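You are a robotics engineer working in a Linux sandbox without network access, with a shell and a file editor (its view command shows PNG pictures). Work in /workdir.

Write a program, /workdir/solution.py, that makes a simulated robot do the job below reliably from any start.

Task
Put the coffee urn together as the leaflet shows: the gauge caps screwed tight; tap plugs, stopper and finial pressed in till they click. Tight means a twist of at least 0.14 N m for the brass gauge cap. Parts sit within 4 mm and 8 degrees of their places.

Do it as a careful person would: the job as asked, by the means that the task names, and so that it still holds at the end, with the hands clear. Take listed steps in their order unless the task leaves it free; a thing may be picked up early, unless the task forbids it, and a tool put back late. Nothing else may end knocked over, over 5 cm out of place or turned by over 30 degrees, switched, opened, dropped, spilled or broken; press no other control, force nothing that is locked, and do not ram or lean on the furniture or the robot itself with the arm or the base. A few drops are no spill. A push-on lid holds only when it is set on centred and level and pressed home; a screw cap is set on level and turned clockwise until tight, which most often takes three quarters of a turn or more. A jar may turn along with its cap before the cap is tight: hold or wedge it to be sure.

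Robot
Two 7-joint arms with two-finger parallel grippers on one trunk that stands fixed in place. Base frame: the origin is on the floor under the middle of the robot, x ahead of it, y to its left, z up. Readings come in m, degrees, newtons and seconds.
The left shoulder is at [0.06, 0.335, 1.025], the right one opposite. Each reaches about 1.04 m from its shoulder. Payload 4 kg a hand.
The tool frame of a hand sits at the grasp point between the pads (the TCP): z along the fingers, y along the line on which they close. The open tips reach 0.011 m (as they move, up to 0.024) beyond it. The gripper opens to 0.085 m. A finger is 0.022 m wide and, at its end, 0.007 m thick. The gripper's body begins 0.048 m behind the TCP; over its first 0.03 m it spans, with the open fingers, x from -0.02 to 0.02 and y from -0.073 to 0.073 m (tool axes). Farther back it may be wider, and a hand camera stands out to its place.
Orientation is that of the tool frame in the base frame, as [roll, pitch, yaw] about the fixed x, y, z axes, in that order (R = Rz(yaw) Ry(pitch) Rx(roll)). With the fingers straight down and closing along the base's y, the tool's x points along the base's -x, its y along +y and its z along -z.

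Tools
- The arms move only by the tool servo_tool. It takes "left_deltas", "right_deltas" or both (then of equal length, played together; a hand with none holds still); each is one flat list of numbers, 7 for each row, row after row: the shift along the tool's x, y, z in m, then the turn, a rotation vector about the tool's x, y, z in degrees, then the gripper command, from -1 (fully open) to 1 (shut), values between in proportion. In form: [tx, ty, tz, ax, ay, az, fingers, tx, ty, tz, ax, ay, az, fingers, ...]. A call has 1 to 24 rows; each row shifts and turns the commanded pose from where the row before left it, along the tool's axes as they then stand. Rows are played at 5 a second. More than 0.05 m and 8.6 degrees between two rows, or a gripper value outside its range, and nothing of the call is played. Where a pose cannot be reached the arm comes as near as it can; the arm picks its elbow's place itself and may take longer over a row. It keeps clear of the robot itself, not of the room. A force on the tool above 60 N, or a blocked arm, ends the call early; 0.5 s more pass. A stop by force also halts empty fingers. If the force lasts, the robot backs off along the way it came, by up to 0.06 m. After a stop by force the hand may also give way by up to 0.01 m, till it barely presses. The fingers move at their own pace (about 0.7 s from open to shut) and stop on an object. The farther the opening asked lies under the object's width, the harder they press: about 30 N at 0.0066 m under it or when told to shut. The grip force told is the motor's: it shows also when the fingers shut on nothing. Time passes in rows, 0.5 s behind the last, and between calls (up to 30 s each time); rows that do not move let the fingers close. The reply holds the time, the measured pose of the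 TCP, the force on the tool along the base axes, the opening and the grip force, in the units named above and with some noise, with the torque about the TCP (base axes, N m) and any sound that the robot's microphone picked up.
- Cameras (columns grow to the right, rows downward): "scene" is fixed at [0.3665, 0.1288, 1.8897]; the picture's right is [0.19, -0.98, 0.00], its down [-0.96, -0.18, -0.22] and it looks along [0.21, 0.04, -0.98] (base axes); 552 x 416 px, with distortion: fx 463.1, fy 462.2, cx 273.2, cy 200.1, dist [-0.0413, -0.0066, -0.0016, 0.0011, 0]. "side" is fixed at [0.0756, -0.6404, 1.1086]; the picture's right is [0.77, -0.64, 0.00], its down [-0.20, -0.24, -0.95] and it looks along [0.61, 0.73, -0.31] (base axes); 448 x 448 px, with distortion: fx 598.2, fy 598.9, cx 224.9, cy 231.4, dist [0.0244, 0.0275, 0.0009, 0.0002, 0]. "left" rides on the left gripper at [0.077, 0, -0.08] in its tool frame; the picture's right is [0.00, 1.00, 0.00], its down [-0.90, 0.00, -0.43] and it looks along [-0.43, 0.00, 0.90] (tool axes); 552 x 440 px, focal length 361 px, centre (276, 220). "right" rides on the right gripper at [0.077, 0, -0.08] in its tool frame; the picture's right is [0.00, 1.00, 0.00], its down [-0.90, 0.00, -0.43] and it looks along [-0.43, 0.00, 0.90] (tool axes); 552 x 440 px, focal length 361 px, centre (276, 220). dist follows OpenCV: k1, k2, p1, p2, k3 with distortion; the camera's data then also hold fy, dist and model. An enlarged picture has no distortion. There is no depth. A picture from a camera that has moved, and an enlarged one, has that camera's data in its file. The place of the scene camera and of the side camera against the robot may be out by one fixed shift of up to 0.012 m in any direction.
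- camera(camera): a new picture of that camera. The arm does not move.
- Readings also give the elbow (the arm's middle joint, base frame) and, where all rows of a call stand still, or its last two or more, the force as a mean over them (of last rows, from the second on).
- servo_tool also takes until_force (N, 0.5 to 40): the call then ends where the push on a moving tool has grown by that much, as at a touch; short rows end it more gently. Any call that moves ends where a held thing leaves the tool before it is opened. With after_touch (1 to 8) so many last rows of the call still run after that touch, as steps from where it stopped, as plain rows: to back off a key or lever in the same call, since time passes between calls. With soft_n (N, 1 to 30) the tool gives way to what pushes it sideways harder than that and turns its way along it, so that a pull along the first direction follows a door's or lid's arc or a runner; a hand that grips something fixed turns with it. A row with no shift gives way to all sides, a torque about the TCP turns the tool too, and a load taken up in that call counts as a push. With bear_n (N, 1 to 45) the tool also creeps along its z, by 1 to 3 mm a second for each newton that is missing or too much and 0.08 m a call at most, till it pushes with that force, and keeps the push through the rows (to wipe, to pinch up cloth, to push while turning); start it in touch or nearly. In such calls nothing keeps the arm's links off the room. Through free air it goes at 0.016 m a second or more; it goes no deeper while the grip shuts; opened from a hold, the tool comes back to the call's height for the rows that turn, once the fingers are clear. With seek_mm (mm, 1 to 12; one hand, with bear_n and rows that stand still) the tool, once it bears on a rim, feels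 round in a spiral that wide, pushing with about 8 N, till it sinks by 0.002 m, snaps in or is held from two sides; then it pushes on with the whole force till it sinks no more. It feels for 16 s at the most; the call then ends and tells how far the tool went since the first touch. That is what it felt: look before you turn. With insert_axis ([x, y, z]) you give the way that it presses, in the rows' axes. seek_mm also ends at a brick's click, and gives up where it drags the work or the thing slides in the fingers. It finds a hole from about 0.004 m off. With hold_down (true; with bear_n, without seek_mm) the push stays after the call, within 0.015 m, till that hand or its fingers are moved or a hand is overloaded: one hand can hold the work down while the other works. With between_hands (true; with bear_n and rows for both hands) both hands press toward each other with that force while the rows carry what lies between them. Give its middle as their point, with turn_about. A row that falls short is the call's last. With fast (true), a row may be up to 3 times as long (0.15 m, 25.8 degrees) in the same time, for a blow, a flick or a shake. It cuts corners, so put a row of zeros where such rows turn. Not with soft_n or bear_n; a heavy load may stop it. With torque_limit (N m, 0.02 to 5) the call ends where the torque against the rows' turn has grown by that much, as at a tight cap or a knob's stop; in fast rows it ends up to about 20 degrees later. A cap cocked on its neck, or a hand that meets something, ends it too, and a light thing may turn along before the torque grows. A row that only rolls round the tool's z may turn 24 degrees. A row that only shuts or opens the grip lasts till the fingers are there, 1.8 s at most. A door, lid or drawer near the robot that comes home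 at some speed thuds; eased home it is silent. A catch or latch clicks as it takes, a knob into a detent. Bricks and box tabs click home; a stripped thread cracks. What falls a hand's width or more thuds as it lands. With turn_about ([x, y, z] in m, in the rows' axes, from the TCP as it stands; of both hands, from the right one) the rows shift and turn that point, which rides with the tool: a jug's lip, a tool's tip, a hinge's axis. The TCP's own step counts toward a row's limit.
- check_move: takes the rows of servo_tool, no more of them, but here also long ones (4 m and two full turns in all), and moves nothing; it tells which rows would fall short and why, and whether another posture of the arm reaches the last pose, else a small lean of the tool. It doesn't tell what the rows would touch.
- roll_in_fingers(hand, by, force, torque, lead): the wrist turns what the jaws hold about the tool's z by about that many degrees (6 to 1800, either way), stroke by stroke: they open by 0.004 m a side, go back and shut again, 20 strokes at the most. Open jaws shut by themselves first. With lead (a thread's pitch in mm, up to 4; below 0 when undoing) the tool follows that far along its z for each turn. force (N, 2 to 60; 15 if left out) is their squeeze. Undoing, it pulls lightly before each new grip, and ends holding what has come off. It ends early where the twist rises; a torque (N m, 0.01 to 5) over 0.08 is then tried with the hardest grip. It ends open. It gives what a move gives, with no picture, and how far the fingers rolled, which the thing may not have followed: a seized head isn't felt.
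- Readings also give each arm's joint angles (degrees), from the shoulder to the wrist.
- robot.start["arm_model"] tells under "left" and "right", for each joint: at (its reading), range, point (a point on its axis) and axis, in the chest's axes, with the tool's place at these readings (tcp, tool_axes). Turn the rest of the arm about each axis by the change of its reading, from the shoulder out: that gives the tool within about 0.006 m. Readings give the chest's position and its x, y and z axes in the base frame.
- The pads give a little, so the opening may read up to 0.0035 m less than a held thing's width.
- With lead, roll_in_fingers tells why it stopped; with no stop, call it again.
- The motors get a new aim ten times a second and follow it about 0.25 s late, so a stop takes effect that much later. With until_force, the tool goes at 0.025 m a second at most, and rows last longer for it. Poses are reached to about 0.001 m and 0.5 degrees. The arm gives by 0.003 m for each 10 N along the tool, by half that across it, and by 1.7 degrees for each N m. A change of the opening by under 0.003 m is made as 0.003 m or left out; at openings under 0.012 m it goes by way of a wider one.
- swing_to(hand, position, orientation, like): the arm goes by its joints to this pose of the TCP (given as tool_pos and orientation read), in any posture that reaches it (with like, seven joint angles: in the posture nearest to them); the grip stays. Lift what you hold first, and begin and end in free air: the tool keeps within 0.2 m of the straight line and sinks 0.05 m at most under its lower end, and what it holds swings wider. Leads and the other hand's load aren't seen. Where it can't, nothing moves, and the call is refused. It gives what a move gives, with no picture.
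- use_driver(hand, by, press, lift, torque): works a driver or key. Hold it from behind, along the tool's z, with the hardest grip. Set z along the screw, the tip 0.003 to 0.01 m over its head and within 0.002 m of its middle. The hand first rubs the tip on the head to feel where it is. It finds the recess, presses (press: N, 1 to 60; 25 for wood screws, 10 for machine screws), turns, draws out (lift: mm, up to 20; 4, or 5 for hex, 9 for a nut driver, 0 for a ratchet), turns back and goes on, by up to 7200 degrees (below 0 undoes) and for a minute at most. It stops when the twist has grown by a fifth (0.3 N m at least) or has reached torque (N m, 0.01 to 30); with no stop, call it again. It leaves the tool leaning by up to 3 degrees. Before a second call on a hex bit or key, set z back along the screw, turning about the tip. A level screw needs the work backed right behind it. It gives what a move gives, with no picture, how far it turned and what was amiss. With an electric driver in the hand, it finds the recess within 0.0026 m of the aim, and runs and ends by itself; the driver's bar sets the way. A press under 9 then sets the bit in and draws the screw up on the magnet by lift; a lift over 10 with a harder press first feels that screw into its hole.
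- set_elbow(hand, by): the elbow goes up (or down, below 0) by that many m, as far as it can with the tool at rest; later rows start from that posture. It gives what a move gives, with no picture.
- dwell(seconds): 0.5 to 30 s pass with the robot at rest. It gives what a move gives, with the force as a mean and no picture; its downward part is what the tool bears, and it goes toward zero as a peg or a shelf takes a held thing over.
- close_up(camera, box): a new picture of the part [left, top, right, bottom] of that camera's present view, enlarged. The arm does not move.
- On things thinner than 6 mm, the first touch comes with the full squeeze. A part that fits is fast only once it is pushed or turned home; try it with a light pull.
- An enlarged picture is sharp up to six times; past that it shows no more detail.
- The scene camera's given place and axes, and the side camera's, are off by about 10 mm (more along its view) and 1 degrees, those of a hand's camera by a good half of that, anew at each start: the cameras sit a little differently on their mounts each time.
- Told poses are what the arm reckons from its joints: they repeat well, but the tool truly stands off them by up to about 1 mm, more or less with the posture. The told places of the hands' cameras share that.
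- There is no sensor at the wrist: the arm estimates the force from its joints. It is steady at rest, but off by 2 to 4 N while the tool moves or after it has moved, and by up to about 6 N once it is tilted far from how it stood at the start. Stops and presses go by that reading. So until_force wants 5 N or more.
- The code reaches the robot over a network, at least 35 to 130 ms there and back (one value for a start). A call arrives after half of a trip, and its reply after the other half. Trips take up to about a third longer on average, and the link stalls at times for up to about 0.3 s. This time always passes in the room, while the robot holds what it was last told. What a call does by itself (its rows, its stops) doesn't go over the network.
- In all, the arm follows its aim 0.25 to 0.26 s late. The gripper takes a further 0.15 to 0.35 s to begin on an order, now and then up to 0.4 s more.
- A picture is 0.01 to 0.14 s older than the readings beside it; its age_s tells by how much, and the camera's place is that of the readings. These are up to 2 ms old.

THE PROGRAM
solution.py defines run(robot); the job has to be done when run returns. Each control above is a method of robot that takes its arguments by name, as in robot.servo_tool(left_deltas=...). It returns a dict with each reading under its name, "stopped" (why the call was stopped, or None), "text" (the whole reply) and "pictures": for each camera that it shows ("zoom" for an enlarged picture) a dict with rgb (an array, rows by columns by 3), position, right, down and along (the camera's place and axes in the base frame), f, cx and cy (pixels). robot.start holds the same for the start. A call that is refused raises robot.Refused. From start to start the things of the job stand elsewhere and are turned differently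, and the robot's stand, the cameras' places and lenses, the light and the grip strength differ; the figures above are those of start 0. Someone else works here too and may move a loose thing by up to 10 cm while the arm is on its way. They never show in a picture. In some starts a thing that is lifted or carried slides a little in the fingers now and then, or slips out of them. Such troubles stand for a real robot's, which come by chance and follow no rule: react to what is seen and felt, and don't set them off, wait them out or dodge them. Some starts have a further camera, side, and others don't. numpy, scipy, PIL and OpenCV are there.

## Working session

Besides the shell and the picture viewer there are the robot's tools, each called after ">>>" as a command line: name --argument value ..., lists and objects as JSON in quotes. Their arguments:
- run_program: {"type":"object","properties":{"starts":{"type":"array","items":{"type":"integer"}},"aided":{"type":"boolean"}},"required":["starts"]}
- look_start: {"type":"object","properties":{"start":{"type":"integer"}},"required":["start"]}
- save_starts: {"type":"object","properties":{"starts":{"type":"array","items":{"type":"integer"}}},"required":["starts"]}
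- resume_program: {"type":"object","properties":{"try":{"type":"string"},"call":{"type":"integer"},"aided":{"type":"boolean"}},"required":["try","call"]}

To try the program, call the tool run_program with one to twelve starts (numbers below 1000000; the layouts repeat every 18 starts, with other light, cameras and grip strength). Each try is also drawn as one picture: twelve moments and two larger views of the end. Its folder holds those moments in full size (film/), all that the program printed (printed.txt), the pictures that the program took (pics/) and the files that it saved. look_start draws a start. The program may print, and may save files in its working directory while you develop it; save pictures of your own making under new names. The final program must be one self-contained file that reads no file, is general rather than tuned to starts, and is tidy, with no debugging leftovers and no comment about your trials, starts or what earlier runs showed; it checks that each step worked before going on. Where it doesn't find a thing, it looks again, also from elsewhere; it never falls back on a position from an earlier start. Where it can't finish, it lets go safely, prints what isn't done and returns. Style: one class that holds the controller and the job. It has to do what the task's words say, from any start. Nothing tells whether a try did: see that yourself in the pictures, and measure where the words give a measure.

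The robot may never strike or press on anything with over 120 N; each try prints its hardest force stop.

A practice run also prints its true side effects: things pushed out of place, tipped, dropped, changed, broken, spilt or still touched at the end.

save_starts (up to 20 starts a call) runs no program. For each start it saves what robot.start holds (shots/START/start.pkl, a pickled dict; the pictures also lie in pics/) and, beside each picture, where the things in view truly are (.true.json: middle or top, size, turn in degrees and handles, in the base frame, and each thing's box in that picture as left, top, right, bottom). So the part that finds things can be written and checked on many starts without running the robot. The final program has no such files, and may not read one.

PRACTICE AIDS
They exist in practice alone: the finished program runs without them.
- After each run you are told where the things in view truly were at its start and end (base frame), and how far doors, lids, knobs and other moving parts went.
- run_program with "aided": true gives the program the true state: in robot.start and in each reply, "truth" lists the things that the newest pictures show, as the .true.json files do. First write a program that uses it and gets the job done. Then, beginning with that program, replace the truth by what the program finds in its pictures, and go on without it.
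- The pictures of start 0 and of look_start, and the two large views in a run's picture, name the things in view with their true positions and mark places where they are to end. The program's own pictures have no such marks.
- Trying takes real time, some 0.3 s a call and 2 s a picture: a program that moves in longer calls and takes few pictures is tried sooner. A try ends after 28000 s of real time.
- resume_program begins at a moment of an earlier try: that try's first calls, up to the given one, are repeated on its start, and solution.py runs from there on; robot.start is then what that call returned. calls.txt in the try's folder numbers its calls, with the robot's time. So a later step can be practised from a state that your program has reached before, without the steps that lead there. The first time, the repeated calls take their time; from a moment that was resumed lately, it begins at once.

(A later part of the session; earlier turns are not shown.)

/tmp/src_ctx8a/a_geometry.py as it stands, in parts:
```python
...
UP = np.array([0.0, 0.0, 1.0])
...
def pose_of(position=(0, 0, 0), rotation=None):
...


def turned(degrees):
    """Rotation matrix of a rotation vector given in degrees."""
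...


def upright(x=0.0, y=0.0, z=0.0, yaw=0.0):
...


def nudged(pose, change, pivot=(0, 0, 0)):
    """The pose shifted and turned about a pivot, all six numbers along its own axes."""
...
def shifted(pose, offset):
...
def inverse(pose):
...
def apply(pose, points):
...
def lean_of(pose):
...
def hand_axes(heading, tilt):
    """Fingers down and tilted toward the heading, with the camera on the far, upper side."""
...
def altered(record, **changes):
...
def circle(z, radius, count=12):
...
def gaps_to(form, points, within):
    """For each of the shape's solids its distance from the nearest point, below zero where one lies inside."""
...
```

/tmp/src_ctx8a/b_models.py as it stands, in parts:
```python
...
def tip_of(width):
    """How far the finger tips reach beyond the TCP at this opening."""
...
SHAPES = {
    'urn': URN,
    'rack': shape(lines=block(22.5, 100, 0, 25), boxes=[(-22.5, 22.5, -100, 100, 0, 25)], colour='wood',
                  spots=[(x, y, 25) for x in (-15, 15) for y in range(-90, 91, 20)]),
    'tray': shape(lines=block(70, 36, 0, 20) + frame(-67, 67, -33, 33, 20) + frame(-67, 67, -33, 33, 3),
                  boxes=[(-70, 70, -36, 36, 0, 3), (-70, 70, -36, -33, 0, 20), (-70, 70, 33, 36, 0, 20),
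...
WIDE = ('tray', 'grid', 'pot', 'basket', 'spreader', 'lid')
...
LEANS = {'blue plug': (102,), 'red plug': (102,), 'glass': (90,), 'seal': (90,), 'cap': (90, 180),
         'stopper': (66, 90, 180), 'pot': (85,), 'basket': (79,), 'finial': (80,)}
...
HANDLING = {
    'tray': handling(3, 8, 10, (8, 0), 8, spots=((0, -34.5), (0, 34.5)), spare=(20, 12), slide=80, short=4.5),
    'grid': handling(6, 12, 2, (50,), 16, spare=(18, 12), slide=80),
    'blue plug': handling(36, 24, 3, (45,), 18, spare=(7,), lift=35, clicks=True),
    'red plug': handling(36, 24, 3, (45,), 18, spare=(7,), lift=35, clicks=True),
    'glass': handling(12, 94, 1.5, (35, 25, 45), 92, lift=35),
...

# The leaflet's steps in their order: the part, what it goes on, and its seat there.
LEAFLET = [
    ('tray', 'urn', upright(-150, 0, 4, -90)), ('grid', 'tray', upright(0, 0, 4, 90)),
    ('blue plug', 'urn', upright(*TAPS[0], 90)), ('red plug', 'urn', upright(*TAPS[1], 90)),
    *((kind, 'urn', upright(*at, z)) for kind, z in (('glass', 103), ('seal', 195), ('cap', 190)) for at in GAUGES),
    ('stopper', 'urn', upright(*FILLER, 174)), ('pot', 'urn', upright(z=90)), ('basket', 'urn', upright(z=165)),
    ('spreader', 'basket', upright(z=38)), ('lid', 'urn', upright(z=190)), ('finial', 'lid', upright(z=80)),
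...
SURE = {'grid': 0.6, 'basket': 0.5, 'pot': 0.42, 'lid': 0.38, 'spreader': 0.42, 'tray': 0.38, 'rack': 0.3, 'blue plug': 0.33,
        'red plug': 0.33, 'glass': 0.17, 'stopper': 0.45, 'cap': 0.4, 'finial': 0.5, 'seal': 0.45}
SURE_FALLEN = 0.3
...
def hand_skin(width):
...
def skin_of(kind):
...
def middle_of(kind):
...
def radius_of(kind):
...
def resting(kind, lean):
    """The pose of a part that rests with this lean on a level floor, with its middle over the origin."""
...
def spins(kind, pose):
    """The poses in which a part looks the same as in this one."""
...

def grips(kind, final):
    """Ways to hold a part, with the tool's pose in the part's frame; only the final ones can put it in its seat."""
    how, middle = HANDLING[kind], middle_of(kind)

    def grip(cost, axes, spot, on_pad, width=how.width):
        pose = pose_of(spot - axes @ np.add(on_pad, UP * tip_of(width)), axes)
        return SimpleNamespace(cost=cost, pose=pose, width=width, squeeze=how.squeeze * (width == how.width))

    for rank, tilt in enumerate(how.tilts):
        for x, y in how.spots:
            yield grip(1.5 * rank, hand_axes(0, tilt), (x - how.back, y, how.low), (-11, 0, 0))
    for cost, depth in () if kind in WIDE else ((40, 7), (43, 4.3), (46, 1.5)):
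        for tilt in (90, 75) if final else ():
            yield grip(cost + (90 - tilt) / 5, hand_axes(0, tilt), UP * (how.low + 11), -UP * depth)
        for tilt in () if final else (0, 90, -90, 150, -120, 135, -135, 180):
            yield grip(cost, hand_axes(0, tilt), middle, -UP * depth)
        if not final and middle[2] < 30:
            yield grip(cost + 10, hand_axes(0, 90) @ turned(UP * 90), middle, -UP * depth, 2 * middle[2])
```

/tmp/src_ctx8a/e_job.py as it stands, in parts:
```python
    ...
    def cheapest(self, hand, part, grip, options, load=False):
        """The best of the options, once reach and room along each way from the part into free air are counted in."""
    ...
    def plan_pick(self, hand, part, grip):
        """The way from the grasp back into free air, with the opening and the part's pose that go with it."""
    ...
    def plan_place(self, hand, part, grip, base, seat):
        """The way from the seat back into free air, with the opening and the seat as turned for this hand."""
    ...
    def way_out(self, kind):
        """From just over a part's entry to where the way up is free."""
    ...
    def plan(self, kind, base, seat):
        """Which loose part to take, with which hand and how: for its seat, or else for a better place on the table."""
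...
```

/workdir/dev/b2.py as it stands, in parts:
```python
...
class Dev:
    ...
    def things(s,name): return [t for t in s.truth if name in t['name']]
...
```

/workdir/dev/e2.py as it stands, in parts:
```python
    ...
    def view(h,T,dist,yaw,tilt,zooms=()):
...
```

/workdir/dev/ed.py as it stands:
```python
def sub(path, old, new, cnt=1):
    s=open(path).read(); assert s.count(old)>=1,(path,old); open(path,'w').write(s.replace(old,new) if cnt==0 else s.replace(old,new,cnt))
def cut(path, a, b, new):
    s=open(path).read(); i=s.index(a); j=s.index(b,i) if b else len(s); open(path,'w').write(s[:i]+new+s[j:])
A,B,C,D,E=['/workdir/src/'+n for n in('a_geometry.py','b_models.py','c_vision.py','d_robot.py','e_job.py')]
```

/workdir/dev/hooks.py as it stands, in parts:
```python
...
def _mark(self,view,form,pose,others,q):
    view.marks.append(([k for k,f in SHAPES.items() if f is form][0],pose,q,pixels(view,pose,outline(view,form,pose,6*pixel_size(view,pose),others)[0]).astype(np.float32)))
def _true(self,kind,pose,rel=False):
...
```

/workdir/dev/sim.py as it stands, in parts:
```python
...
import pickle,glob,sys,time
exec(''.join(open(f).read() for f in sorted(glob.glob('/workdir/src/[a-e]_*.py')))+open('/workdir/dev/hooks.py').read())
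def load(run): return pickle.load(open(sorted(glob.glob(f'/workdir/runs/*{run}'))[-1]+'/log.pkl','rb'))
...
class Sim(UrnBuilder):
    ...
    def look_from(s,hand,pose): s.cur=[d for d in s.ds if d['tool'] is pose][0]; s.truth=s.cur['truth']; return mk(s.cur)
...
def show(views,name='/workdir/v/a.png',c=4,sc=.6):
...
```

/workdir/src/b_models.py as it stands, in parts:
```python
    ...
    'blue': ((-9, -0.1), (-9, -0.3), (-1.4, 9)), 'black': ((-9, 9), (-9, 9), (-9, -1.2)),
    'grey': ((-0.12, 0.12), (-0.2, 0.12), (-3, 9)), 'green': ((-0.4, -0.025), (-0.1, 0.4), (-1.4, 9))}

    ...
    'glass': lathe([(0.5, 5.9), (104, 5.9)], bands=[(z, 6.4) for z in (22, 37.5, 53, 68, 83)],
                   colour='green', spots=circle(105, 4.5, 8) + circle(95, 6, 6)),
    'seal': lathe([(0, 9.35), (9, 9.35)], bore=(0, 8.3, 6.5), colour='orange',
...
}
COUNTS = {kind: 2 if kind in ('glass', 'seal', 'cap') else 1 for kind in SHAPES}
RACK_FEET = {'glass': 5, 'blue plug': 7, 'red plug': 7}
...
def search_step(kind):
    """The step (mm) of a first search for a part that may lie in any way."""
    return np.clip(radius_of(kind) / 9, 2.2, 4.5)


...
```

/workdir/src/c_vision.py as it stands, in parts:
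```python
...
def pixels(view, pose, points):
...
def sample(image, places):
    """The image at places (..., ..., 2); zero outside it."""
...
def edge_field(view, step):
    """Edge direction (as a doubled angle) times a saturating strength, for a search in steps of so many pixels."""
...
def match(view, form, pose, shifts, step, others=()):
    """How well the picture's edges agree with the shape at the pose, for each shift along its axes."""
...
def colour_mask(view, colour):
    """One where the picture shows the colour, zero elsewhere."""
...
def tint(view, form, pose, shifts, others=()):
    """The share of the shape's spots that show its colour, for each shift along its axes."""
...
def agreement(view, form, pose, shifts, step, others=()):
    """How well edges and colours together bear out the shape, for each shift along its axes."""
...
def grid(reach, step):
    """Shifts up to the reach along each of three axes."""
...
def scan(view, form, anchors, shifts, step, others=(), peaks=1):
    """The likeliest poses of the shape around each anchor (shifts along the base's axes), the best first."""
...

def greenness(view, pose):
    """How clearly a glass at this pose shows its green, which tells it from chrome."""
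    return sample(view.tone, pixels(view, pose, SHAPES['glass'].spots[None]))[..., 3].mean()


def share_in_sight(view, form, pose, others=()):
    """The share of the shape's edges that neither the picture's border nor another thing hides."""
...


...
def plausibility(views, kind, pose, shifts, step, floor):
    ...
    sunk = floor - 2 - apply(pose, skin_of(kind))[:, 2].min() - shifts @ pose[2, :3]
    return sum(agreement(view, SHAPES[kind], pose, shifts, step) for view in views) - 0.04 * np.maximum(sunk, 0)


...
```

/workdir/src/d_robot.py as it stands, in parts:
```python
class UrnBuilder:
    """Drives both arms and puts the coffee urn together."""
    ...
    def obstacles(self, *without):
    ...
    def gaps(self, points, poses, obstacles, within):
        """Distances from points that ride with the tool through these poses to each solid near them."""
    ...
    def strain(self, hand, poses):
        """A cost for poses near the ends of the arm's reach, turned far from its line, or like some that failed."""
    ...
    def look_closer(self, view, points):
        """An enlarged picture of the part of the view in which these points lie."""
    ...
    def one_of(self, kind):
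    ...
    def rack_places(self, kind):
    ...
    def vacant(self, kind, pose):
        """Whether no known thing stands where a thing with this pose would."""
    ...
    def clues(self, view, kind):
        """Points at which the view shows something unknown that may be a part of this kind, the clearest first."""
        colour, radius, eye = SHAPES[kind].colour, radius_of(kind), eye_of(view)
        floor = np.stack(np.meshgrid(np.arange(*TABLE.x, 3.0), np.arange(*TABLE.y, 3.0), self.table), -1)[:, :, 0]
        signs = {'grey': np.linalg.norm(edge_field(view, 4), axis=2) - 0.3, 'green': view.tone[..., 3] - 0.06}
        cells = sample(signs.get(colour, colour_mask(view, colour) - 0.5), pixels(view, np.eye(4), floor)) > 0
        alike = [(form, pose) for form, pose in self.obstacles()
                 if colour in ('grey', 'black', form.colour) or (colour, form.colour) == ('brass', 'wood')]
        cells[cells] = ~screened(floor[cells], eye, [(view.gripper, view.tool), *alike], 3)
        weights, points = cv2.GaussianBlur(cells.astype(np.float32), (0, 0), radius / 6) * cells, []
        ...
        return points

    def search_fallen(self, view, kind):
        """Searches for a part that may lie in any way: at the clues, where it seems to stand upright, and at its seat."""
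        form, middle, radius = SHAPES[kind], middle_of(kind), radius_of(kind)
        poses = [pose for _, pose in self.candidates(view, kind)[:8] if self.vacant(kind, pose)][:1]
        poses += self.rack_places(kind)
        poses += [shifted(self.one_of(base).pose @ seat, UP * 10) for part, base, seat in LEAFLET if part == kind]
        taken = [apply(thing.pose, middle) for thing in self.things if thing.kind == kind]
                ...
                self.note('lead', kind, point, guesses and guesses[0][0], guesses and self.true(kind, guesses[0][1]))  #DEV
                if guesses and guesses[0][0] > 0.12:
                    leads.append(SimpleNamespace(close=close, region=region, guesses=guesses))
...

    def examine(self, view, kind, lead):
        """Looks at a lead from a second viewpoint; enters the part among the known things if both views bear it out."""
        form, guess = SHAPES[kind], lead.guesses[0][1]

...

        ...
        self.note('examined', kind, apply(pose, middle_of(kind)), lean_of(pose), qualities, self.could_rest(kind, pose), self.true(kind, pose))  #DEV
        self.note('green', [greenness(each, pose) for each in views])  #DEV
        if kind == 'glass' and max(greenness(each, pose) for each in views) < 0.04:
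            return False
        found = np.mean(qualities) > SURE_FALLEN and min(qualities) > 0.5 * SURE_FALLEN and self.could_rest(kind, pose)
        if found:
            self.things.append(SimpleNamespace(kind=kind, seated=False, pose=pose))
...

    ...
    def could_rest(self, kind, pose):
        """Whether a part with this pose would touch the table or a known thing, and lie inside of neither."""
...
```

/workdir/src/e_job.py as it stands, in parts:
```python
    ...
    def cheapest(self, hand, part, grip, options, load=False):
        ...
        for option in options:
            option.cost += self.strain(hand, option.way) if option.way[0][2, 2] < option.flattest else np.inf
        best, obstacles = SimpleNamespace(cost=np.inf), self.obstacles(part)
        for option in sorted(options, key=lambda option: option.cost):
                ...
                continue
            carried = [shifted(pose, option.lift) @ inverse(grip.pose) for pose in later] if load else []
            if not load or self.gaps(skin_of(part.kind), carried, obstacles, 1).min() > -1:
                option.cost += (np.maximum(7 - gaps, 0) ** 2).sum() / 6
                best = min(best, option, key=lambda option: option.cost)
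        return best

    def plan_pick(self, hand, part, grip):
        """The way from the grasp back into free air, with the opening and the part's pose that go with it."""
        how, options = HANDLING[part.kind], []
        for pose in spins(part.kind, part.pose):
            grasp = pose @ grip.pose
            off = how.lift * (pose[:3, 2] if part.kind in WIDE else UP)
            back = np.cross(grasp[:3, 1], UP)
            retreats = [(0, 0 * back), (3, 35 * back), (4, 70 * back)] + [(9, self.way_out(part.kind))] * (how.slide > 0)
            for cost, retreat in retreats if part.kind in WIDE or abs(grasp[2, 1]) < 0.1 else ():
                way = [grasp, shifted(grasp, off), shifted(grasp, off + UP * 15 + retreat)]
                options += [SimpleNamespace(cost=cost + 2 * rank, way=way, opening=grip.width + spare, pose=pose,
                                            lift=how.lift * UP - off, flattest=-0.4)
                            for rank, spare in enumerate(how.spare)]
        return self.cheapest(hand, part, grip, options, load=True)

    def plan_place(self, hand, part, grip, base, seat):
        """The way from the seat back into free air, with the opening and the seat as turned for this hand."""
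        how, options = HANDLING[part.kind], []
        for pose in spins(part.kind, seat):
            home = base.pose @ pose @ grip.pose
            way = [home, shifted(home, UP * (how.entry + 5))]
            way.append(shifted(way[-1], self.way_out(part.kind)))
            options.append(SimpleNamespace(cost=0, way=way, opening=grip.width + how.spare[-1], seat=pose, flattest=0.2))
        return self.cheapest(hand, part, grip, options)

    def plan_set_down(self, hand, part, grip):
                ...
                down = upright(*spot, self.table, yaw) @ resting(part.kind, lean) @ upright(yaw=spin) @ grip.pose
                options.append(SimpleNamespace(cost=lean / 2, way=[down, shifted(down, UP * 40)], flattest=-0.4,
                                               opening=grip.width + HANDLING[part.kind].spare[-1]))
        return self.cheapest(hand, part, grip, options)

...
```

View /workdir/v/a.png

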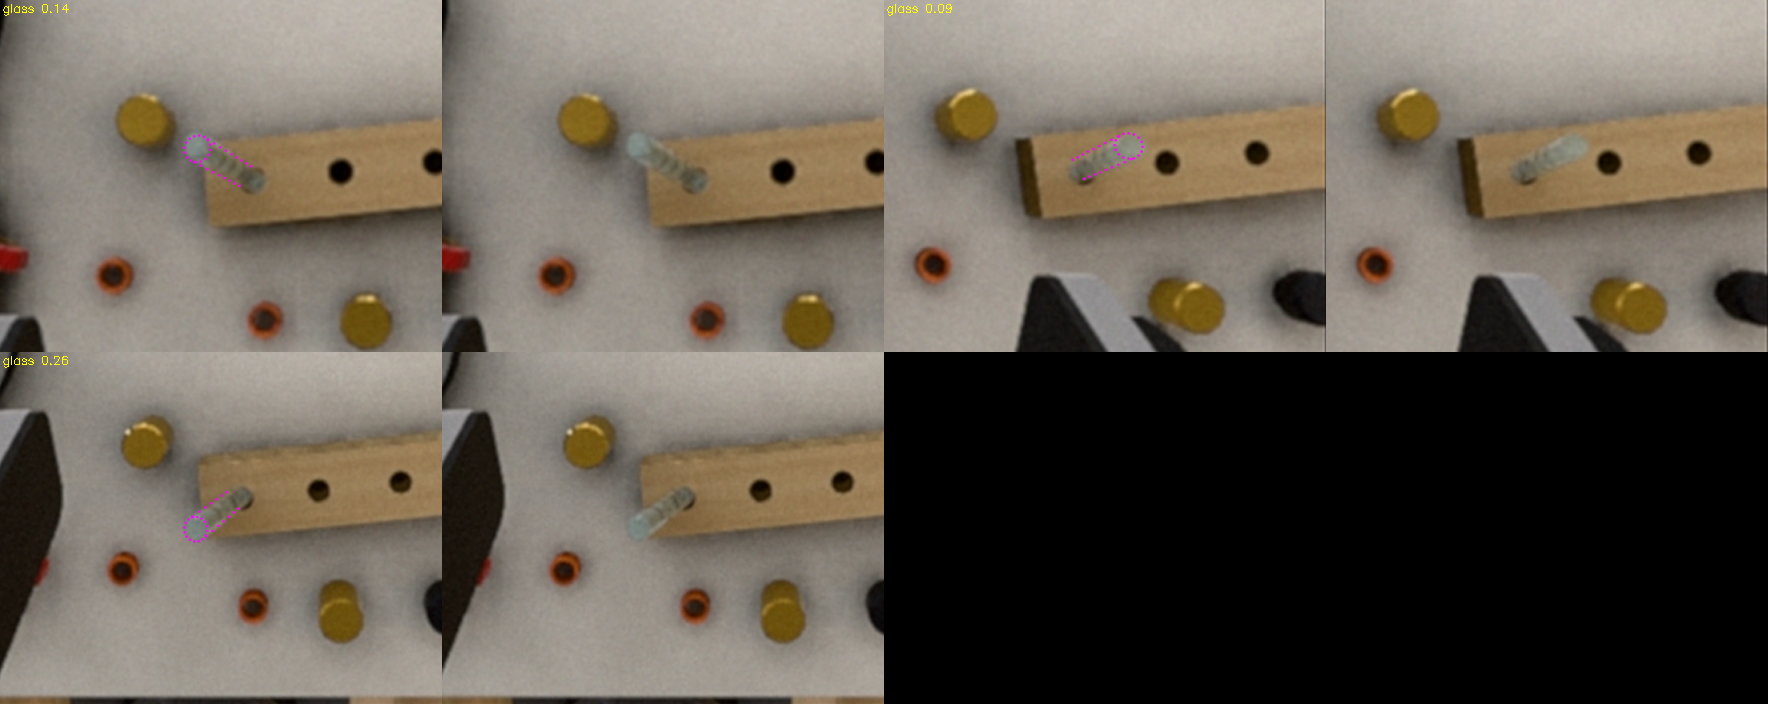

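```bash
cd /workdir; cat > /tmp/e.py <<'E'
exec(open('/workdir/dev/ed.py').read())
sub(D,"""        poses += self.rack_places(kind)
""","")
sub(D,"""        self.note('green', [greenness(each, pose) for each in views])  #DEV
        if kind == 'glass' and max(greenness(each, pose) for each in views) < 0.04:
            return False
""","")
cut(C,"def greenness(","def share_in_sight(","")
sub(B,"""'grey': ((-0.12, 0.12), (-0.2, 0.12), (-3, 9)), 'green': ((-0.4, -0.025), (-0.1, 0.4), (-1.4, 9))}""",
"""'grey': ((-0.12, 0.12), (-0.2, 0.12), (-3, 9)), 'greenish': ((-0.4, -0.025), (-0.1, 0.4), (-1.4, 9)),
    'green': ((-0.4, -0.06), (-0.1, 0.4), (-1.4, 9))}""") if "'grey': ((-0.12" in open(B).read() else sub(A,"""'grey': ((-0.12, 0.12), (-0.2, 0.12), (-3, 9)), 'green': ((-0.4, -0.025), (-0.1, 0.4), (-1.4, 9))}""",
"""'grey': ((-0.12, 0.12), (-0.2, 0.12), (-3, 9)), 'greenish': ((-0.4, -0.025), (-0.1, 0.4), (-1.4, 9)),
    'green': ((-0.4, -0.06), (-0.1, 0.4), (-1.4, 9))}""")
sub(B,"colour='green', spots=circle(105","colour='greenish', spots=circle(105")
sub(B,"""COUNTS = {""","""FALLEN_SHAPES = {**SHAPES, 'glass': altered(SHAPES['glass'], colour='green', spots=np.array(
    [spot for z in range(12, 100, 16) for spot in circle(z, 5.9, 7)]))}
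COUNTS = {""")
sub(C,"sum(agreement(view, SHAPES[kind], pose, shifts, step) for view in views) - 0.04 * np.maximum(sunk, 0)","sum(agreement(view, FALLEN_SHAPES[kind], pose, shifts, step) for view in views) - 0.04 * np.maximum(sunk, 0)")
sub(D,"colour, radius, eye = SHAPES[kind].colour,","colour, radius, eye = FALLEN_SHAPES[kind].colour,")
sub(D,"""        signs = {'grey': np.linalg.norm(edge_field(view, 4), axis=2) - 0.3, 'green': view.tone[..., 3] - 0.06}
        cells = sample(signs.get(colour, colour_mask(view, colour) - 0.5), pixels(view, np.eye(4), floor)) > 0
""","""        signs = np.linalg.norm(edge_field(view, 4), axis=2) + 0.2 if colour == 'grey' else colour_mask(view, colour)
        cells = sample(signs, pixels(view, np.eye(4), floor)) > 0.5
""")
sub(D,"""        alike = [(form, pose) for form, pose in self.obstacles()
                 if colour in ('grey', 'black', form.colour) or (colour, form.colour) == ('brass', 'wood')]
""","""        alike = [(form, pose) for form, pose in self.obstacles() if colour in ('grey', 'black', form.colour)
                 or (colour, form.colour) in (('brass', 'wood'), ('green', 'greenish'))]
""")
sub(D,"""        form, middle, radius = SHAPES[kind], middle_of(kind), radius_of(kind)
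        poses = [pose""","""        form, middle, radius = FALLEN_SHAPES[kind], middle_of(kind), radius_of(kind)
        if kind == 'glass' and any(self.search_hole(view, place) for place in self.rack_places(kind)):
            return
        poses = [pose""")
sub(D,"form, guess = SHAPES[kind], lead.guesses[0][1]","form, guess = FALLEN_SHAPES[kind], lead.guesses[0][1]")
sub(D,"""    def examine(self""",'''    def search_hole(self, view, place):
        """Searches for a glass that has dropped back into a hole of the rack and may lean there."""
        form, others = altered(SHAPES['glass'], colour='green'), self.obstacles()
        if not self.vacant('glass', place) or share_in_sight(view, form, place, others) < 0.4:
            return False
        close = self.look_closer(view, apply(place, [*circle(104, 35), (0, 0, 0)]))
        anchors = [nudged(place, np.r_[0, 0, 0, turn], UP * 10) for turn in grid((16, 16, 0), 1.5)]
        for score, pose in scan(close, form, anchors, grid((1, 1, 0), 1), 1.5, others)[:1]:
            self.note('hole', score, lean_of(pose), self.true('glass', pose))  #DEV
            if score > 0.12:
                self.things.append(SimpleNamespace(kind='glass', seated=False, pose=pose))
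                return True
        return False

    def examine(self''')
sub('/workdir/dev/hooks.py',"[k for k,f in SHAPES.items() if f is form][0]","[k for k,f in [*SHAPES.items(),*FALLEN_SHAPES.items()] if f is form][0]")
E
python3 /tmp/e.py; time python3 dev/g1.py 'glass lying' 'glass lean'
```

```text
glass lying 11 [[0.623, 0.15, 0.875], [0.583, -0.016, 0.726]]
   lead glass [622.0 69.6 885.1] () ()
   lead glass [583.8 -20.3 740.2] 0.15 | true-est [21.7 -9.2 -14.2] tilt 90
   examined glass [582.4 -15.0 725.5] 90.00 (0.30 0.34) True | true-est [0.6 -1.0 0.5] tilt 0
  view right [ 601. -164. 1211.] 7 s
glass lean 11 [[0.621, -0.106, 0.777], [0.624, 0.149, 0.875]]
   hole 0.12 10.61 | true-est [1.7 -0.2 1.7] tilt 13
   lead glass [622.3 69.2 884.3] () ()
   lead glass [632.6 -83.6 739.9] 0.15 | true-est [-11.6 -22.4 37.1] tilt 13
   examined glass [628.8 -91.6 787.0] 11.28 (0.26 -0.00) True | true-est [-7.8 -14.4 -10.0] tilt 13
  view right [ 601. -166. 1209.] 7 s
   lead glass [622.3 69.2 884.3] () ()
  view right [ 621.  111. 1219.] 4 s
  view left [ 600.  385. 1210.] 0 s
real	0m18.690s
user	0m18.503s
sys	0m0.229s
```

```bash
cd /workdir; cat > dev/g5.py <<'E'
exec(open('/workdir/dev/sim.py').read())
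C=pickle.load(open('/tmp/cases.pkl','rb')); out=[]
kind,ds=C['glass lying']; s=Sim(ds,kind); form=FALLEN_SHAPES[kind]; d=s.ds[0]
s.search_fallen(s.look_from(d['hand'],d['tool']),kind); p=s.things[-1].pose
for c in [v for v in s.closes if v.marks]:
    z=np.zeros((1,3)); print([round(float(match(c,form,p,z,st)[0]),2) for st in (.6,1,2,3,4.5)],tint(c,form,p,z))
    print(sample(c.hues,pixels(c,p,np.array([[(0,0,k) for k in range(10,100,10)]])))[0].round(2).T)
    out+=[c,altered(c,marks=[],rgb=np.dstack([colour_mask(c,'green')*255]*3).astype(np.uint8))]
show(out,c=4,sc=.8)
E
python3 dev/g5.py
```

```text
   lead glass [622.0 69.6 885.1] () ()
   lead glass [583.8 -20.3 740.2] 0.15 | true-est [21.7 -9.2 -14.2] tilt 90
   examined glass [582.4 -15.0 725.5] 90.00 (0.30 0.34) True | true-est [0.6 -1.0 0.5] tilt 0
[0.31, 0.32, 0.28, 0.23, 0.12] [0.91]
[[-0.13 -0.13 -0.12 -0.1  -0.13 -0.13 -0.1  -0.13 -0.13]
 [ 0.01  0.01  0.    0.    0.01  0.01  0.01  0.    0.01]
 [-0.13 -0.1  -0.11 -0.1  -0.09 -0.08 -0.15 -0.12 -0.09]]
[0.33, 0.35, 0.32, 0.26, 0.12] [0.95]
[[-0.14 -0.12 -0.12 -0.13 -0.12 -0.13 -0.13 -0.1  -0.12]
 [-0.    0.   -0.01  0.01  0.01  0.01  0.01 -0.    0.01]
 [-0.04 -0.17 -0.04 -0.01 -0.06  0.    0.   -0.03 -0.02]]
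```

View /workdir/v/a.png

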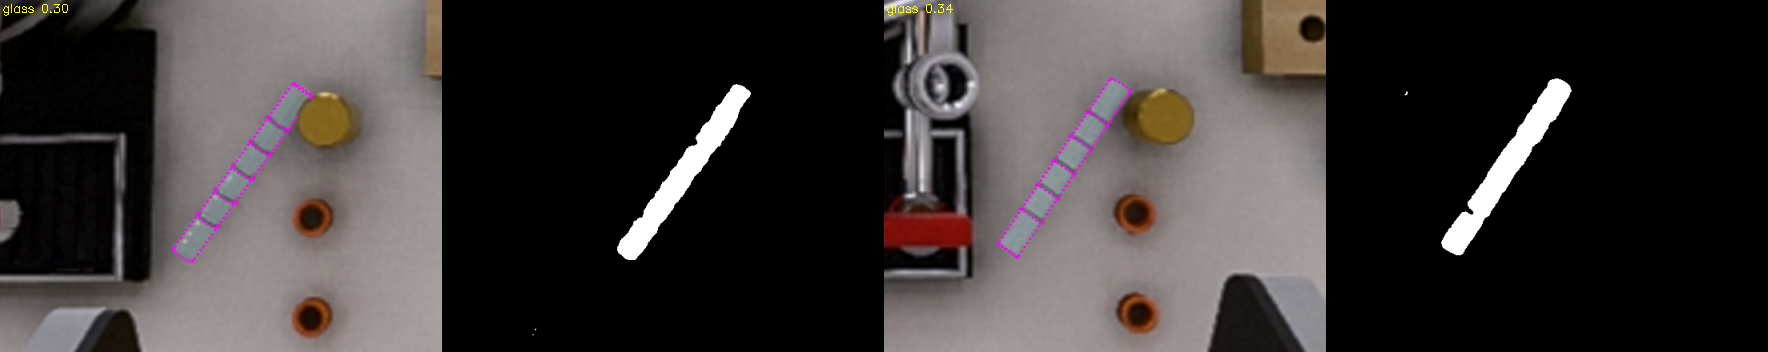

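```bash
cd /workdir; cat > /tmp/e.py <<'E'
exec(open('/workdir/dev/ed.py').read())
sub(B,"    return np.clip(radius_of(kind) / 9, 2.2, 4.5)","    return 2.8 if kind == 'glass' else np.clip(radius_of(kind) / 9, 2.2, 4.5)")
sub(D,"""        found = np.mean(qualities) > SURE_FALLEN and min(qualities) > 0.5 * SURE_FALLEN and self.could_rest(kind, pose)
""","""        sure = min(SURE[kind], SURE_FALLEN)
        found = np.mean(qualities) > sure and min(qualities) > 0.6 * sure and self.could_rest(kind, pose)
""")
sub(D,"if score > 0.12:","if score > 0.09:")
sub(D,"guesses[0][0] > 0.12","guesses[0][0] > 0.1")
E
python3 /tmp/e.py; time python3 dev/g1.py
```

```text
glass lying 11 [[0.623, 0.15, 0.875], [0.583, -0.016, 0.726]]
   lead glass [622.0 69.6 885.1] () ()
   lead glass [583.8 -20.3 740.2] 0.31 | true-est [-28.8 23.9 -14.2] tilt 90
   examined glass [582.4 -15.0 725.5] 90.00 (0.30 0.34) True | true-est [0.6 -1.0 0.5] tilt 0
  view right [ 601. -164. 1211.] 8 s
seal on grid 11 [[0.594, 0.054, 0.747], [0.622, 0.15, 0.919]]
   lead seal [607.5 717.5 724.1] 0.28 | true-est [12.3 -565.3 194.9] tilt 68
   lead seal [753.2 494.6 773.1] 0.26 | true-est [-122.4 -349.0 145.9] tilt 67
   lead seal [739.8 513.3 773.1] 0.26 | true-est [-126.6 -352.3 145.9] tilt 67
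   lead seal [595.3 57.5 748.4] 0.49 | true-est [0.9 -1.3 -1.4] tilt 5
   lead seal [753.2 470.5 773.1] 0.22 | true-est [-126.8 -327.1 145.9] tilt 68
   lead seal [715.8 518.6 773.1] 0.23 | true-est [-107.0 -364.2 145.9] tilt 68
   examined seal [592.0 50.3 745.3] 26.42 (0.41 0.40) True | true-est [2.0 3.7 1.7] tilt 8
  view left [ 600.  385. 1209.] 3 s
grid 11 [[0.615, 0.221, 0.746]]
   lead grid [566.6 110.3 752.2] 0.15 | true-est [39.4 119.7 -6.2] tilt 19
   lead grid [613.3 232.6 740.3] 0.52 | true-est [1.7 -7.1 5.7] tilt 19
   lead grid [897.8 456.8 740.3] 0.12 | true-est [-273.8 -208.8 5.7] tilt 11
   lead grid [889.2 370.6 740.3] 0.17 | true-est [-242.7 -122.6 5.7] tilt 11
   lead grid [716.8 252.7 740.3] () ()
   lead grid [808.7 290.1 740.3] 0.21 | true-est [-189.2 -78.1 5.7] tilt 11
   examined grid [615.3 219.8 745.4] 19.30 (0.81 0.63) True | true-est [-0.3 1.2 0.6] tilt 19
  view left [ 620.  110. 1219.] 16 s
red 11 [[0.576, 0.023, 0.741]]
   lead red plug [567.4 68.9 839.9] 0.28 | true-est [2.4 -33.5 -98.9] tilt 87
   lead red plug [573.0 19.9 740.3] 0.40 | true-est [-0.1 -3.1 0.5] tilt 3
   examined red plug [575.4 23.6 740.2] 0.00 (0.36 0.25) True | true-est [0.6 -0.6 0.7] tilt 3
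  view right [ 619.  110. 1220.] 18 s
glass lean 11 [[0.621, -0.106, 0.777], [0.624, 0.149, 0.875]]
   hole 0.12 10.61 | true-est [1.7 -0.2 1.7] tilt 13
  view right [ 601. -166. 1209.] 2 s
cap 11 [[0.622, 0.152, 0.924], [0.626, 0.139, 0.74]]
   lead cap [632.5 32.5 733.3] 0.23 | true-est [-6.5 121.9 6.7] tilt 33
   lead cap [683.4 189.9 908.9] 0.16 | true-est [-70.2 -24.7 15.1] tilt 60
   lead cap [664.0 176.0 904.8] 0.18 | true-est [-53.0 -10.8 19.2] tilt 120
   lead cap [618.2 126.3 739.9] 0.49 | true-est [1.2 8.3 0.1] tilt 18
   lead cap [706.9 192.8 904.8] 0.16 | true-est [-100.3 -56.2 19.2] tilt 60
   lead cap [925.6 458.1 731.7] 0.05 | true-est [-284.2 -319.1 8.3] tilt 123
   examined cap [624.9 139.3 739.4] 175.94 (0.35 0.59) True | true-est [1.1 -0.3 0.6] tilt 8
  view left [ 600.  385. 1210.] 6 s
finial 11 [[0.885, -0.047, 0.733]]
   lead finial [877.5 -45.0 737.3] 0.42 | true-est [1.1 0.0 -4.7] tilt 35
   lead finial [714.8 110.0 1017.0] () ()
   lead finial [914.7 474.3 736.1] 0.10 | true-est [-45.7 -521.1 -3.4] tilt 20
   lead finial [891.5 372.9 736.1] 0.12 | true-est [-20.3 -426.5 -3.4] tilt 20
   lead finial [639.6 126.0 870.5] 0.47 | true-est [263.3 -179.6 -137.9] tilt 80
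   examined finial [620.9 132.7 862.2] 11.89 (0.59 0.00) True | true-est [264.1 -179.6 -129.7] tilt 80
   examined finial [883.2 -47.1 731.2] 80.00 (0.38 0.27) True | true-est [1.3 0.3 1.7] tilt 0
  view right [ 618.  110. 1219.] 14 s
stopper floor 11 [[-0.54, -1.458, 0.015]]
   lead stopper [717.0 11.1 917.6] 0.02 | true-est [-1211.2 -1350.1 -902.6] tilt 30
   lead stopper [616.1 237.7 731.9] 0.34 | true-est [-1116.9 -1581.1 -716.9] tilt 15
   lead stopper [592.7 214.3 731.9] 0.29 | true-est [-1102.3 -1529.1 -716.9] tilt 90
   lead stopper [630.7 269.9 731.9] 0.39 | true-est [-1129.3 -1611.1 -716.9] tilt 15
   lead stopper [592.7 261.1 731.9] 0.46 | true-est [-1122.1 -1602.3 -716.9] tilt 15
   lead stopper [891.0 381.0 731.9] 0.26 | true-est [-1402.8 -1709.0 -716.9] tilt 60
   examined stopper [616.7 268.3 768.0] 70.88 (0.27 0.55) False | true-est [-1156.7 -1726.3 -753.0] tilt 19
   examined stopper [616.2 280.0 741.7] 66.00 (0.32 0.60) False | true-est [-1156.2 -1738.0 -726.7] tilt 24
   examined stopper [596.7 249.6 749.2] 108.11 (0.26 0.00) False | true-est [-1136.7 -1707.6 -734.2] tilt 18
  view right [ 619.  110. 1219.] 17 s
   lead stopper [717.0 11.1 917.6] 0.15 | true-est [-1246.0 -1455.9 -902.6] tilt 15
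   lead stopper [695.7 29.4 730.9] 0.18 | true-est [-1246.7 -1502.8 -715.9] tilt 15
   examined stopper [718.0 38.5 743.8] 107.24 (0.31 0.46) False | true-est [-1258.0 -1496.5 -728.8] tilt 17
   examined stopper [712.1 13.5 898.0] 156.05 (0.15 0.09) True | true-est [-1226.1 -1341.5 -883.0] tilt 66
  view right [ 761. -149. 1180.] 8 s
   lead stopper [620.0 135.0 733.3] 0.61 | true-est [-1151.2 -1610.6 -718.3] tilt 15
   lead stopper [622.6 258.9 730.9] 0.45 | true-est [-1145.0 -1736.7 -715.9] tilt 15
   lead stopper [590.4 250.1 730.9] 0.41 | true-est [-1143.6 -1725.7 -715.9] tilt 15
   lead stopper [646.0 282.3 730.9] 0.31 | true-est [-1166.2 -1733.7 -715.9] tilt 15
   lead stopper [599.2 282.3 730.9] 0.40 | true-est [-1143.6 -1735.9 -715.9] tilt 15
   lead stopper [882.8 370.0 730.9] 0.18 | true-est [-1422.8 -1821.4 -715.9] tilt 60
   examined stopper [625.7 134.0 745.8] 151.00 (0.30 0.63) True | true-est [-1165.7 -1592.0 -730.8] tilt 61
  view left [ 761.  370. 1179.] 8 s
real	1m40.475s
user	1m38.733s
sys	0m0.819s
```

```bash
cd /workdir; cat > /tmp/e.py <<'E'
exec(open('/workdir/dev/ed.py').read())
cut(B,"def grips(kind, final):","@@@END@@@" if False else "    how, middle = HANDLING[kind], middle_of(kind)\n\n    def grip(","def grips(kind, final):\n    \"\"\"Ways to hold a part, with the tool's pose in the part's frame; only the final ones can put it in its seat.\"\"\"\n")
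s=open(B).read(); i=s.index("    how, middle = HANDLING[kind], middle_of(kind)\n\n    def grip(")
s=s[:i]+'''    how = HANDLING[kind]

    def grip(cost, axes, spot, on_pad, width=how.width):
        pose = pose_of(spot - axes @ np.add(on_pad, UP * tip_of(width)), axes)
        return SimpleNamespace(cost=cost, pose=pose, width=width, squeeze=how.squeeze * (width == how.width))

    for rank, tilt in enumerate(how.tilts):
        for x, y in how.spots:
            yield grip(1.5 * rank, hand_axes(0, tilt), (x - how.back, y, how.low), (-11, 0, 0))
    for cost, depth in () if kind in WIDE else ((40, 7), (43, 4.3), (46, 1.5)):
        if final:
            for tilt in (90, 75):
                yield grip(cost + (90 - tilt) / 5, hand_axes(0, tilt), UP * (how.low + 11), -UP * depth)
        else:
            for rank, (height, width, turn) in enumerate(PASSING_HOLDS[kind]):
                for tilt in range(-180, 180, 15):
                    yield grip(cost + 6 * rank, turned(turn) @ hand_axes(0, tilt), UP * height, -UP * depth, width)
'''
open(B,'w').write(s)
sub(B,"""# The leaflet's steps in""","""# Where a small part may be held just to move it: the height, the width there, and the turn of the line of closing.
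ACROSS, SIDEWAYS, ENDWAYS = (0, 0, 0), (0, 0, 90), (90, 0, 0)
PLUG_HOLDS = [(32, 36, ACROSS), (34, 7.2, SIDEWAYS), (21, 41.75, ENDWAYS)]
PASSING_HOLDS = {
    'blue plug': PLUG_HOLDS, 'red plug': PLUG_HOLDS, 'glass': [(height, 12, ACROSS) for height in (52, 78, 26)],
    'seal': [(4.5, 18.7, ACROSS), (4.5, 9, ENDWAYS)], 'cap': [(14, 27.6, ACROSS), (14, 28, ENDWAYS)],
    'stopper': [(18, 29.6, ACROSS), (14, 28, ENDWAYS)], 'finial': [(19, 24.5, ACROSS), (18.5, 37, ENDWAYS)]}

# The leaflet's steps in""")
cut(E,"    def plan_pick(","    def plan_place(",'''    def plan_pick(self, hand, part, grip):
        """The way from the grasp back into free air, with the opening and the part's pose that go with it."""
        how, wide, options = HANDLING[part.kind], part.kind in WIDE, []
        for pose in spins(part.kind, part.pose):
            grasp = pose @ grip.pose
            askew = 0 if wide else abs(grasp[2, 1])
            if (grasp[2, 2] > -0.4 or askew > 0.35
                    or self.gaps(hand_skin(round(grip.width)), [grasp], self.obstacles(part), 1).min() < 0.3):
                continue
            off, back = how.lift * (pose[:3, 2] if wide else UP), np.cross(grasp[:3, 1], UP)
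            retreats = [(0, 0 * back), (3, 35 * back), (4, 70 * back)] + [(9, self.way_out(part.kind))] * (how.slide > 0)
            routes = [(cost, off, off + UP * 15 + retreat, False) for cost, retreat in retreats]
            routes += [(10, -25 * grasp[:3, 2], -length * grasp[:3, 2], True) for length in (60, 110) if not wide]
            for (cost, near, far, slanted), (rank, spare) in itertools.product(routes, enumerate(how.spare)):
                options.append(SimpleNamespace(
                    cost=cost + 2 * rank + 40 * askew, way=[grasp, shifted(grasp, near), shifted(grasp, far)], pose=pose,
                    opening=grip.width + spare, lift=how.lift * UP - off, slanted=slanted))
        return self.cheapest(hand, part, grip, options, load=True)

''')
sub(E,"            option.cost += self.strain(hand, option.way) if option.way[0][2, 2] < option.flattest else np.inf\n","            option.cost += self.strain(hand, option.way)\n")
sub(E,"""            carried = [shifted(pose, option.lift) @ inverse(grip.pose) for pose in later] if load else []
            if not load or self.gaps(skin_of(part.kind), carried, obstacles, 1).min() > -1:
                option.cost += (np.maximum(7 - gaps, 0) ** 2).sum() / 6
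                best = min(best, option, key=lambda option: option.cost)
""","""            if load:
                carried = [shifted(pose, option.lift) @ inverse(grip.pose) for pose in first * option.slanted + later]
                if self.gaps(skin_of(part.kind), carried, obstacles, 1).min() < -1:
                    continue
            option.cost += (np.maximum(7 - gaps, 0) ** 2).sum() / 6
            best = min(best, option, key=lambda option: option.cost)
""")
sub(E,"""            options.append(SimpleNamespace(cost=0, way=way, opening=grip.width + how.spare[-1], seat=pose, flattest=0.2))
""","""            if home[2, 2] < 0.2:
                options.append(SimpleNamespace(cost=0, way=way, opening=grip.width + how.spare[-1], seat=pose))
""")
sub(E,"""                options.append(SimpleNamespace(cost=lean / 2, way=[down, shifted(down, UP * 40)], flattest=-0.4,
                                               opening=grip.width + HANDLING[part.kind].spare[-1]))
""","""                if down[2, 2] < -0.4:
                    options.append(SimpleNamespace(cost=lean / 2, way=[down, shifted(down, UP * 40)],
                                                   opening=grip.width + HANDLING[part.kind].spare[-1]))
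""")
E
python3 /tmp/e.py; grep -n -A4 "^def grips" src/b_models.py
cat > dev/n1.py <<'E'
"""Monte Carlo: can a small part that has fallen near the urn be planned for?"""
exec(open('/workdir/dev/sim.py').read())
kind=sys.argv[1]; N=int(sys.argv[2]); rng=np.random.default_rng(int(sys.argv[3]) if len(sys.argv)>3 else 0)
L=load('047_start15')
step=[i for i,(k,_,_) in enumerate(LEAFLET) if k==kind][-1]
d=[d for d in L if sum(t.seated for t in d['things'])==step+1 and d['width']>80][0]
s=UrnBuilder.__new__(UrnBuilder); s.table=d['table']; s.held=None; s.awkward=[]; s.last_seen={}; s.fallen=set()
base0=[t for t in d['things'] if t.kind!=kind or t.seated]; s.things=base0; urn=s.one_of('urn')
_,base,seat=LEAFLET[step]; res=[]
while len(res)<N:
    x,y=rng.uniform(-200,-20) if kind not in('finial',) else rng.uniform(-100,130),rng.uniform(-150,90)
    lean=rng.choice((0,*LEANS[kind],*LEANS[kind])) if kind!='glass' else 90
    p=urn.pose@upright(x,y,0,rng.uniform(0,360))@resting(kind,lean)
    def gap(p): return min([g for t in base0 for g in gaps_to(SHAPES[t.kind],apply(inverse(t.pose),apply(p,skin_of(kind))),3)],default=3)
    for z in (0.2,4.2,18.2):
        q=shifted(p,UP*z)
        if gap(q)>0 and (z<1 or gap(shifted(q,-UP*1))<0 and (z<5 and -185<x<-60 and abs(y)<72 or -175<x<-125 and abs(y)<60)): break
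    else: continue
    if np.hypot(x,y)<75: continue
    s.things=base0+[SimpleNamespace(kind=kind,seated=False,pose=q)]; t=time.time()
    try: pl=s.plan(kind,s.one_of(base),seat); r=f"{'final' if pl.final else 'pass'} {pl.hand} w{pl.grip.width} cost {pl.cost:.0f} world {180-lean_of(pl.way[0]):.0f} {'slanted' if pl.slanted else ''}"
    except RuntimeError: r='NOROOM'
    res.append(r); print(f'{x:.0f} {y:.0f} z{z:.0f} lean {lean}: {r} {time.time()-t:.1f}s',flush=True)
print(kind,sum(r=='NOROOM' for r in res),'of',N)
E
(python3 dev/n1.py cap 24 > /tmp/n_cap.txt 2>&1 &  python3 dev/n1.py 'red plug' 24 > /tmp/n_red.txt 2>&1; wait); cat /tmp/n_cap.txt /tmp/n_red.txt
```

```text
240:def grips(kind, final):
241-    """Ways to hold a part, with the tool's pose in the part's frame; only the final ones can put it in its seat."""
242-    how = HANDLING[kind]
243-
244-    def grip(cost, axes, spot, on_pad, width=how.width):
Traceback (most recent call last):
  File "/workdir/dev/n1.py", line 6, in <module>
    d=[d for d in L if sum(t.seated for t in d['things'])==step+1 and d['width']>80][0]
                                             ~^^^^^^^^^^
KeyError: 'things'
Traceback (most recent call last):
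  File "/workdir/dev/n1.py", line 6, in <module>
    d=[d for d in L if sum(t.seated for t in d['things'])==step+1 and d['width']>80][0]
                                             ~^^^^^^^^^^
KeyError: 'things'
```

```bash
cd /workdir; python3 - <<'E'
s=open('dev/n1.py').read()
s=s.replace("L=load('047_start15')\n","d=pickle.load(open('/tmp/cases.pkl','rb'))['glass lying'][1][0]\n")
s=s.replace("d=[d for d in L if sum(t.seated for t in d['things'])==step+1 and d['width']>80][0]\n","")
s=s.replace("base0=[t for t in d['things'] if t.kind!=kind or t.seated]; s.things=base0;","""base0=[t for t in d['things'] if t.kind=='urn' or not t.seated and t.kind not in [k for k,_,_ in LEAFLET[:step+1]]]; s.things=base0
for k,b,se in LEAFLET[:step]: base0.append(SimpleNamespace(kind=k,seated=True,pose=s.one_of(b).pose@se))
s.things=base0;""")
open('dev/n1.py','w').write(s)
E
(python3 dev/n1.py cap 24 > /tmp/n_cap.txt 2>&1 &  python3 dev/n1.py 'red plug' 24 > /tmp/n_red.txt 2>&1; wait); cat /tmp/n_cap.txt /tmp/n_red.txt
```

```text
Still running in the background as job /tmp/bash_jobs.1000/4eaa393bd9bd (pid 6799).
```

```bash
cat /tmp/n_cap.txt /tmp/n_red.txt
```

```text
-85 -85 z0 lean 90: pass right w28 cost 113 world 30  190.5s
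-69 -108 z0 lean 0: final right w27.6 cost 2 world 35  4.4s
-146 -49 z18 lean 180: pass left w27.6 cost 108 world 30 slanted 159.7s
-85 -85 z0 lean 0: pass right w7.2 cost 50 world 45  5.9s
-69 -108 z0 lean 0: final right w36 cost 2 world 45  0.8s
-146 -49 z18 lean 102: NOROOM 4.5s
-144 -33 z18 lean 102: NOROOM 5.1s
-127 -102 z0 lean 0: final right w36 cost 1 world 45  0.7s
-26 -146 z0 lean 0: final right w36 cost 2 world 45  0.6s
-28 -114 z0 lean 102: NOROOM 4.0s
-71 -146 z0 lean 0: final right w36 cost 2 world 45  0.5s
-33 -134 z0 lean 102: NOROOM 3.4s
-40 -96 z0 lean 0: pass right w7.2 cost 59 world 60  37.9s
-94 -17 z4 lean 0: NOROOM 5.2s
-101 -7 z4 lean 0: NOROOM 4.6s
-134 -131 z0 lean 102: NOROOM 3.5s
-44 -136 z0 lean 102: NOROOM 2.1s
-143 -106 z0 lean 102: final left w36 cost 51 world 12  0.9s
-175 11 z18 lean 0: pass right w7.2 cost 52 world 60  32.5s
-96 -103 z0 lean 102: NOROOM 4.1s
-142 -105 z0 lean 102: final left w36 cost 53 world 12  1.8s
-177 -132 z0 lean 102: pass right w41.75 cost 127 world 12  4.2s
-96 -103 z0 lean 102: final right w36 cost 55 world 12  0.6s
-42 -129 z0 lean 102: final right w36 cost 62 world 12  0.6s
-103 -123 z0 lean 102: pass right w36 cost 133 world 3  5.2s
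-73 47 z4 lean 0: NOROOM 4.8s
-77 48 z4 lean 0: NOROOM 4.8s
red plug 11 of 24
```

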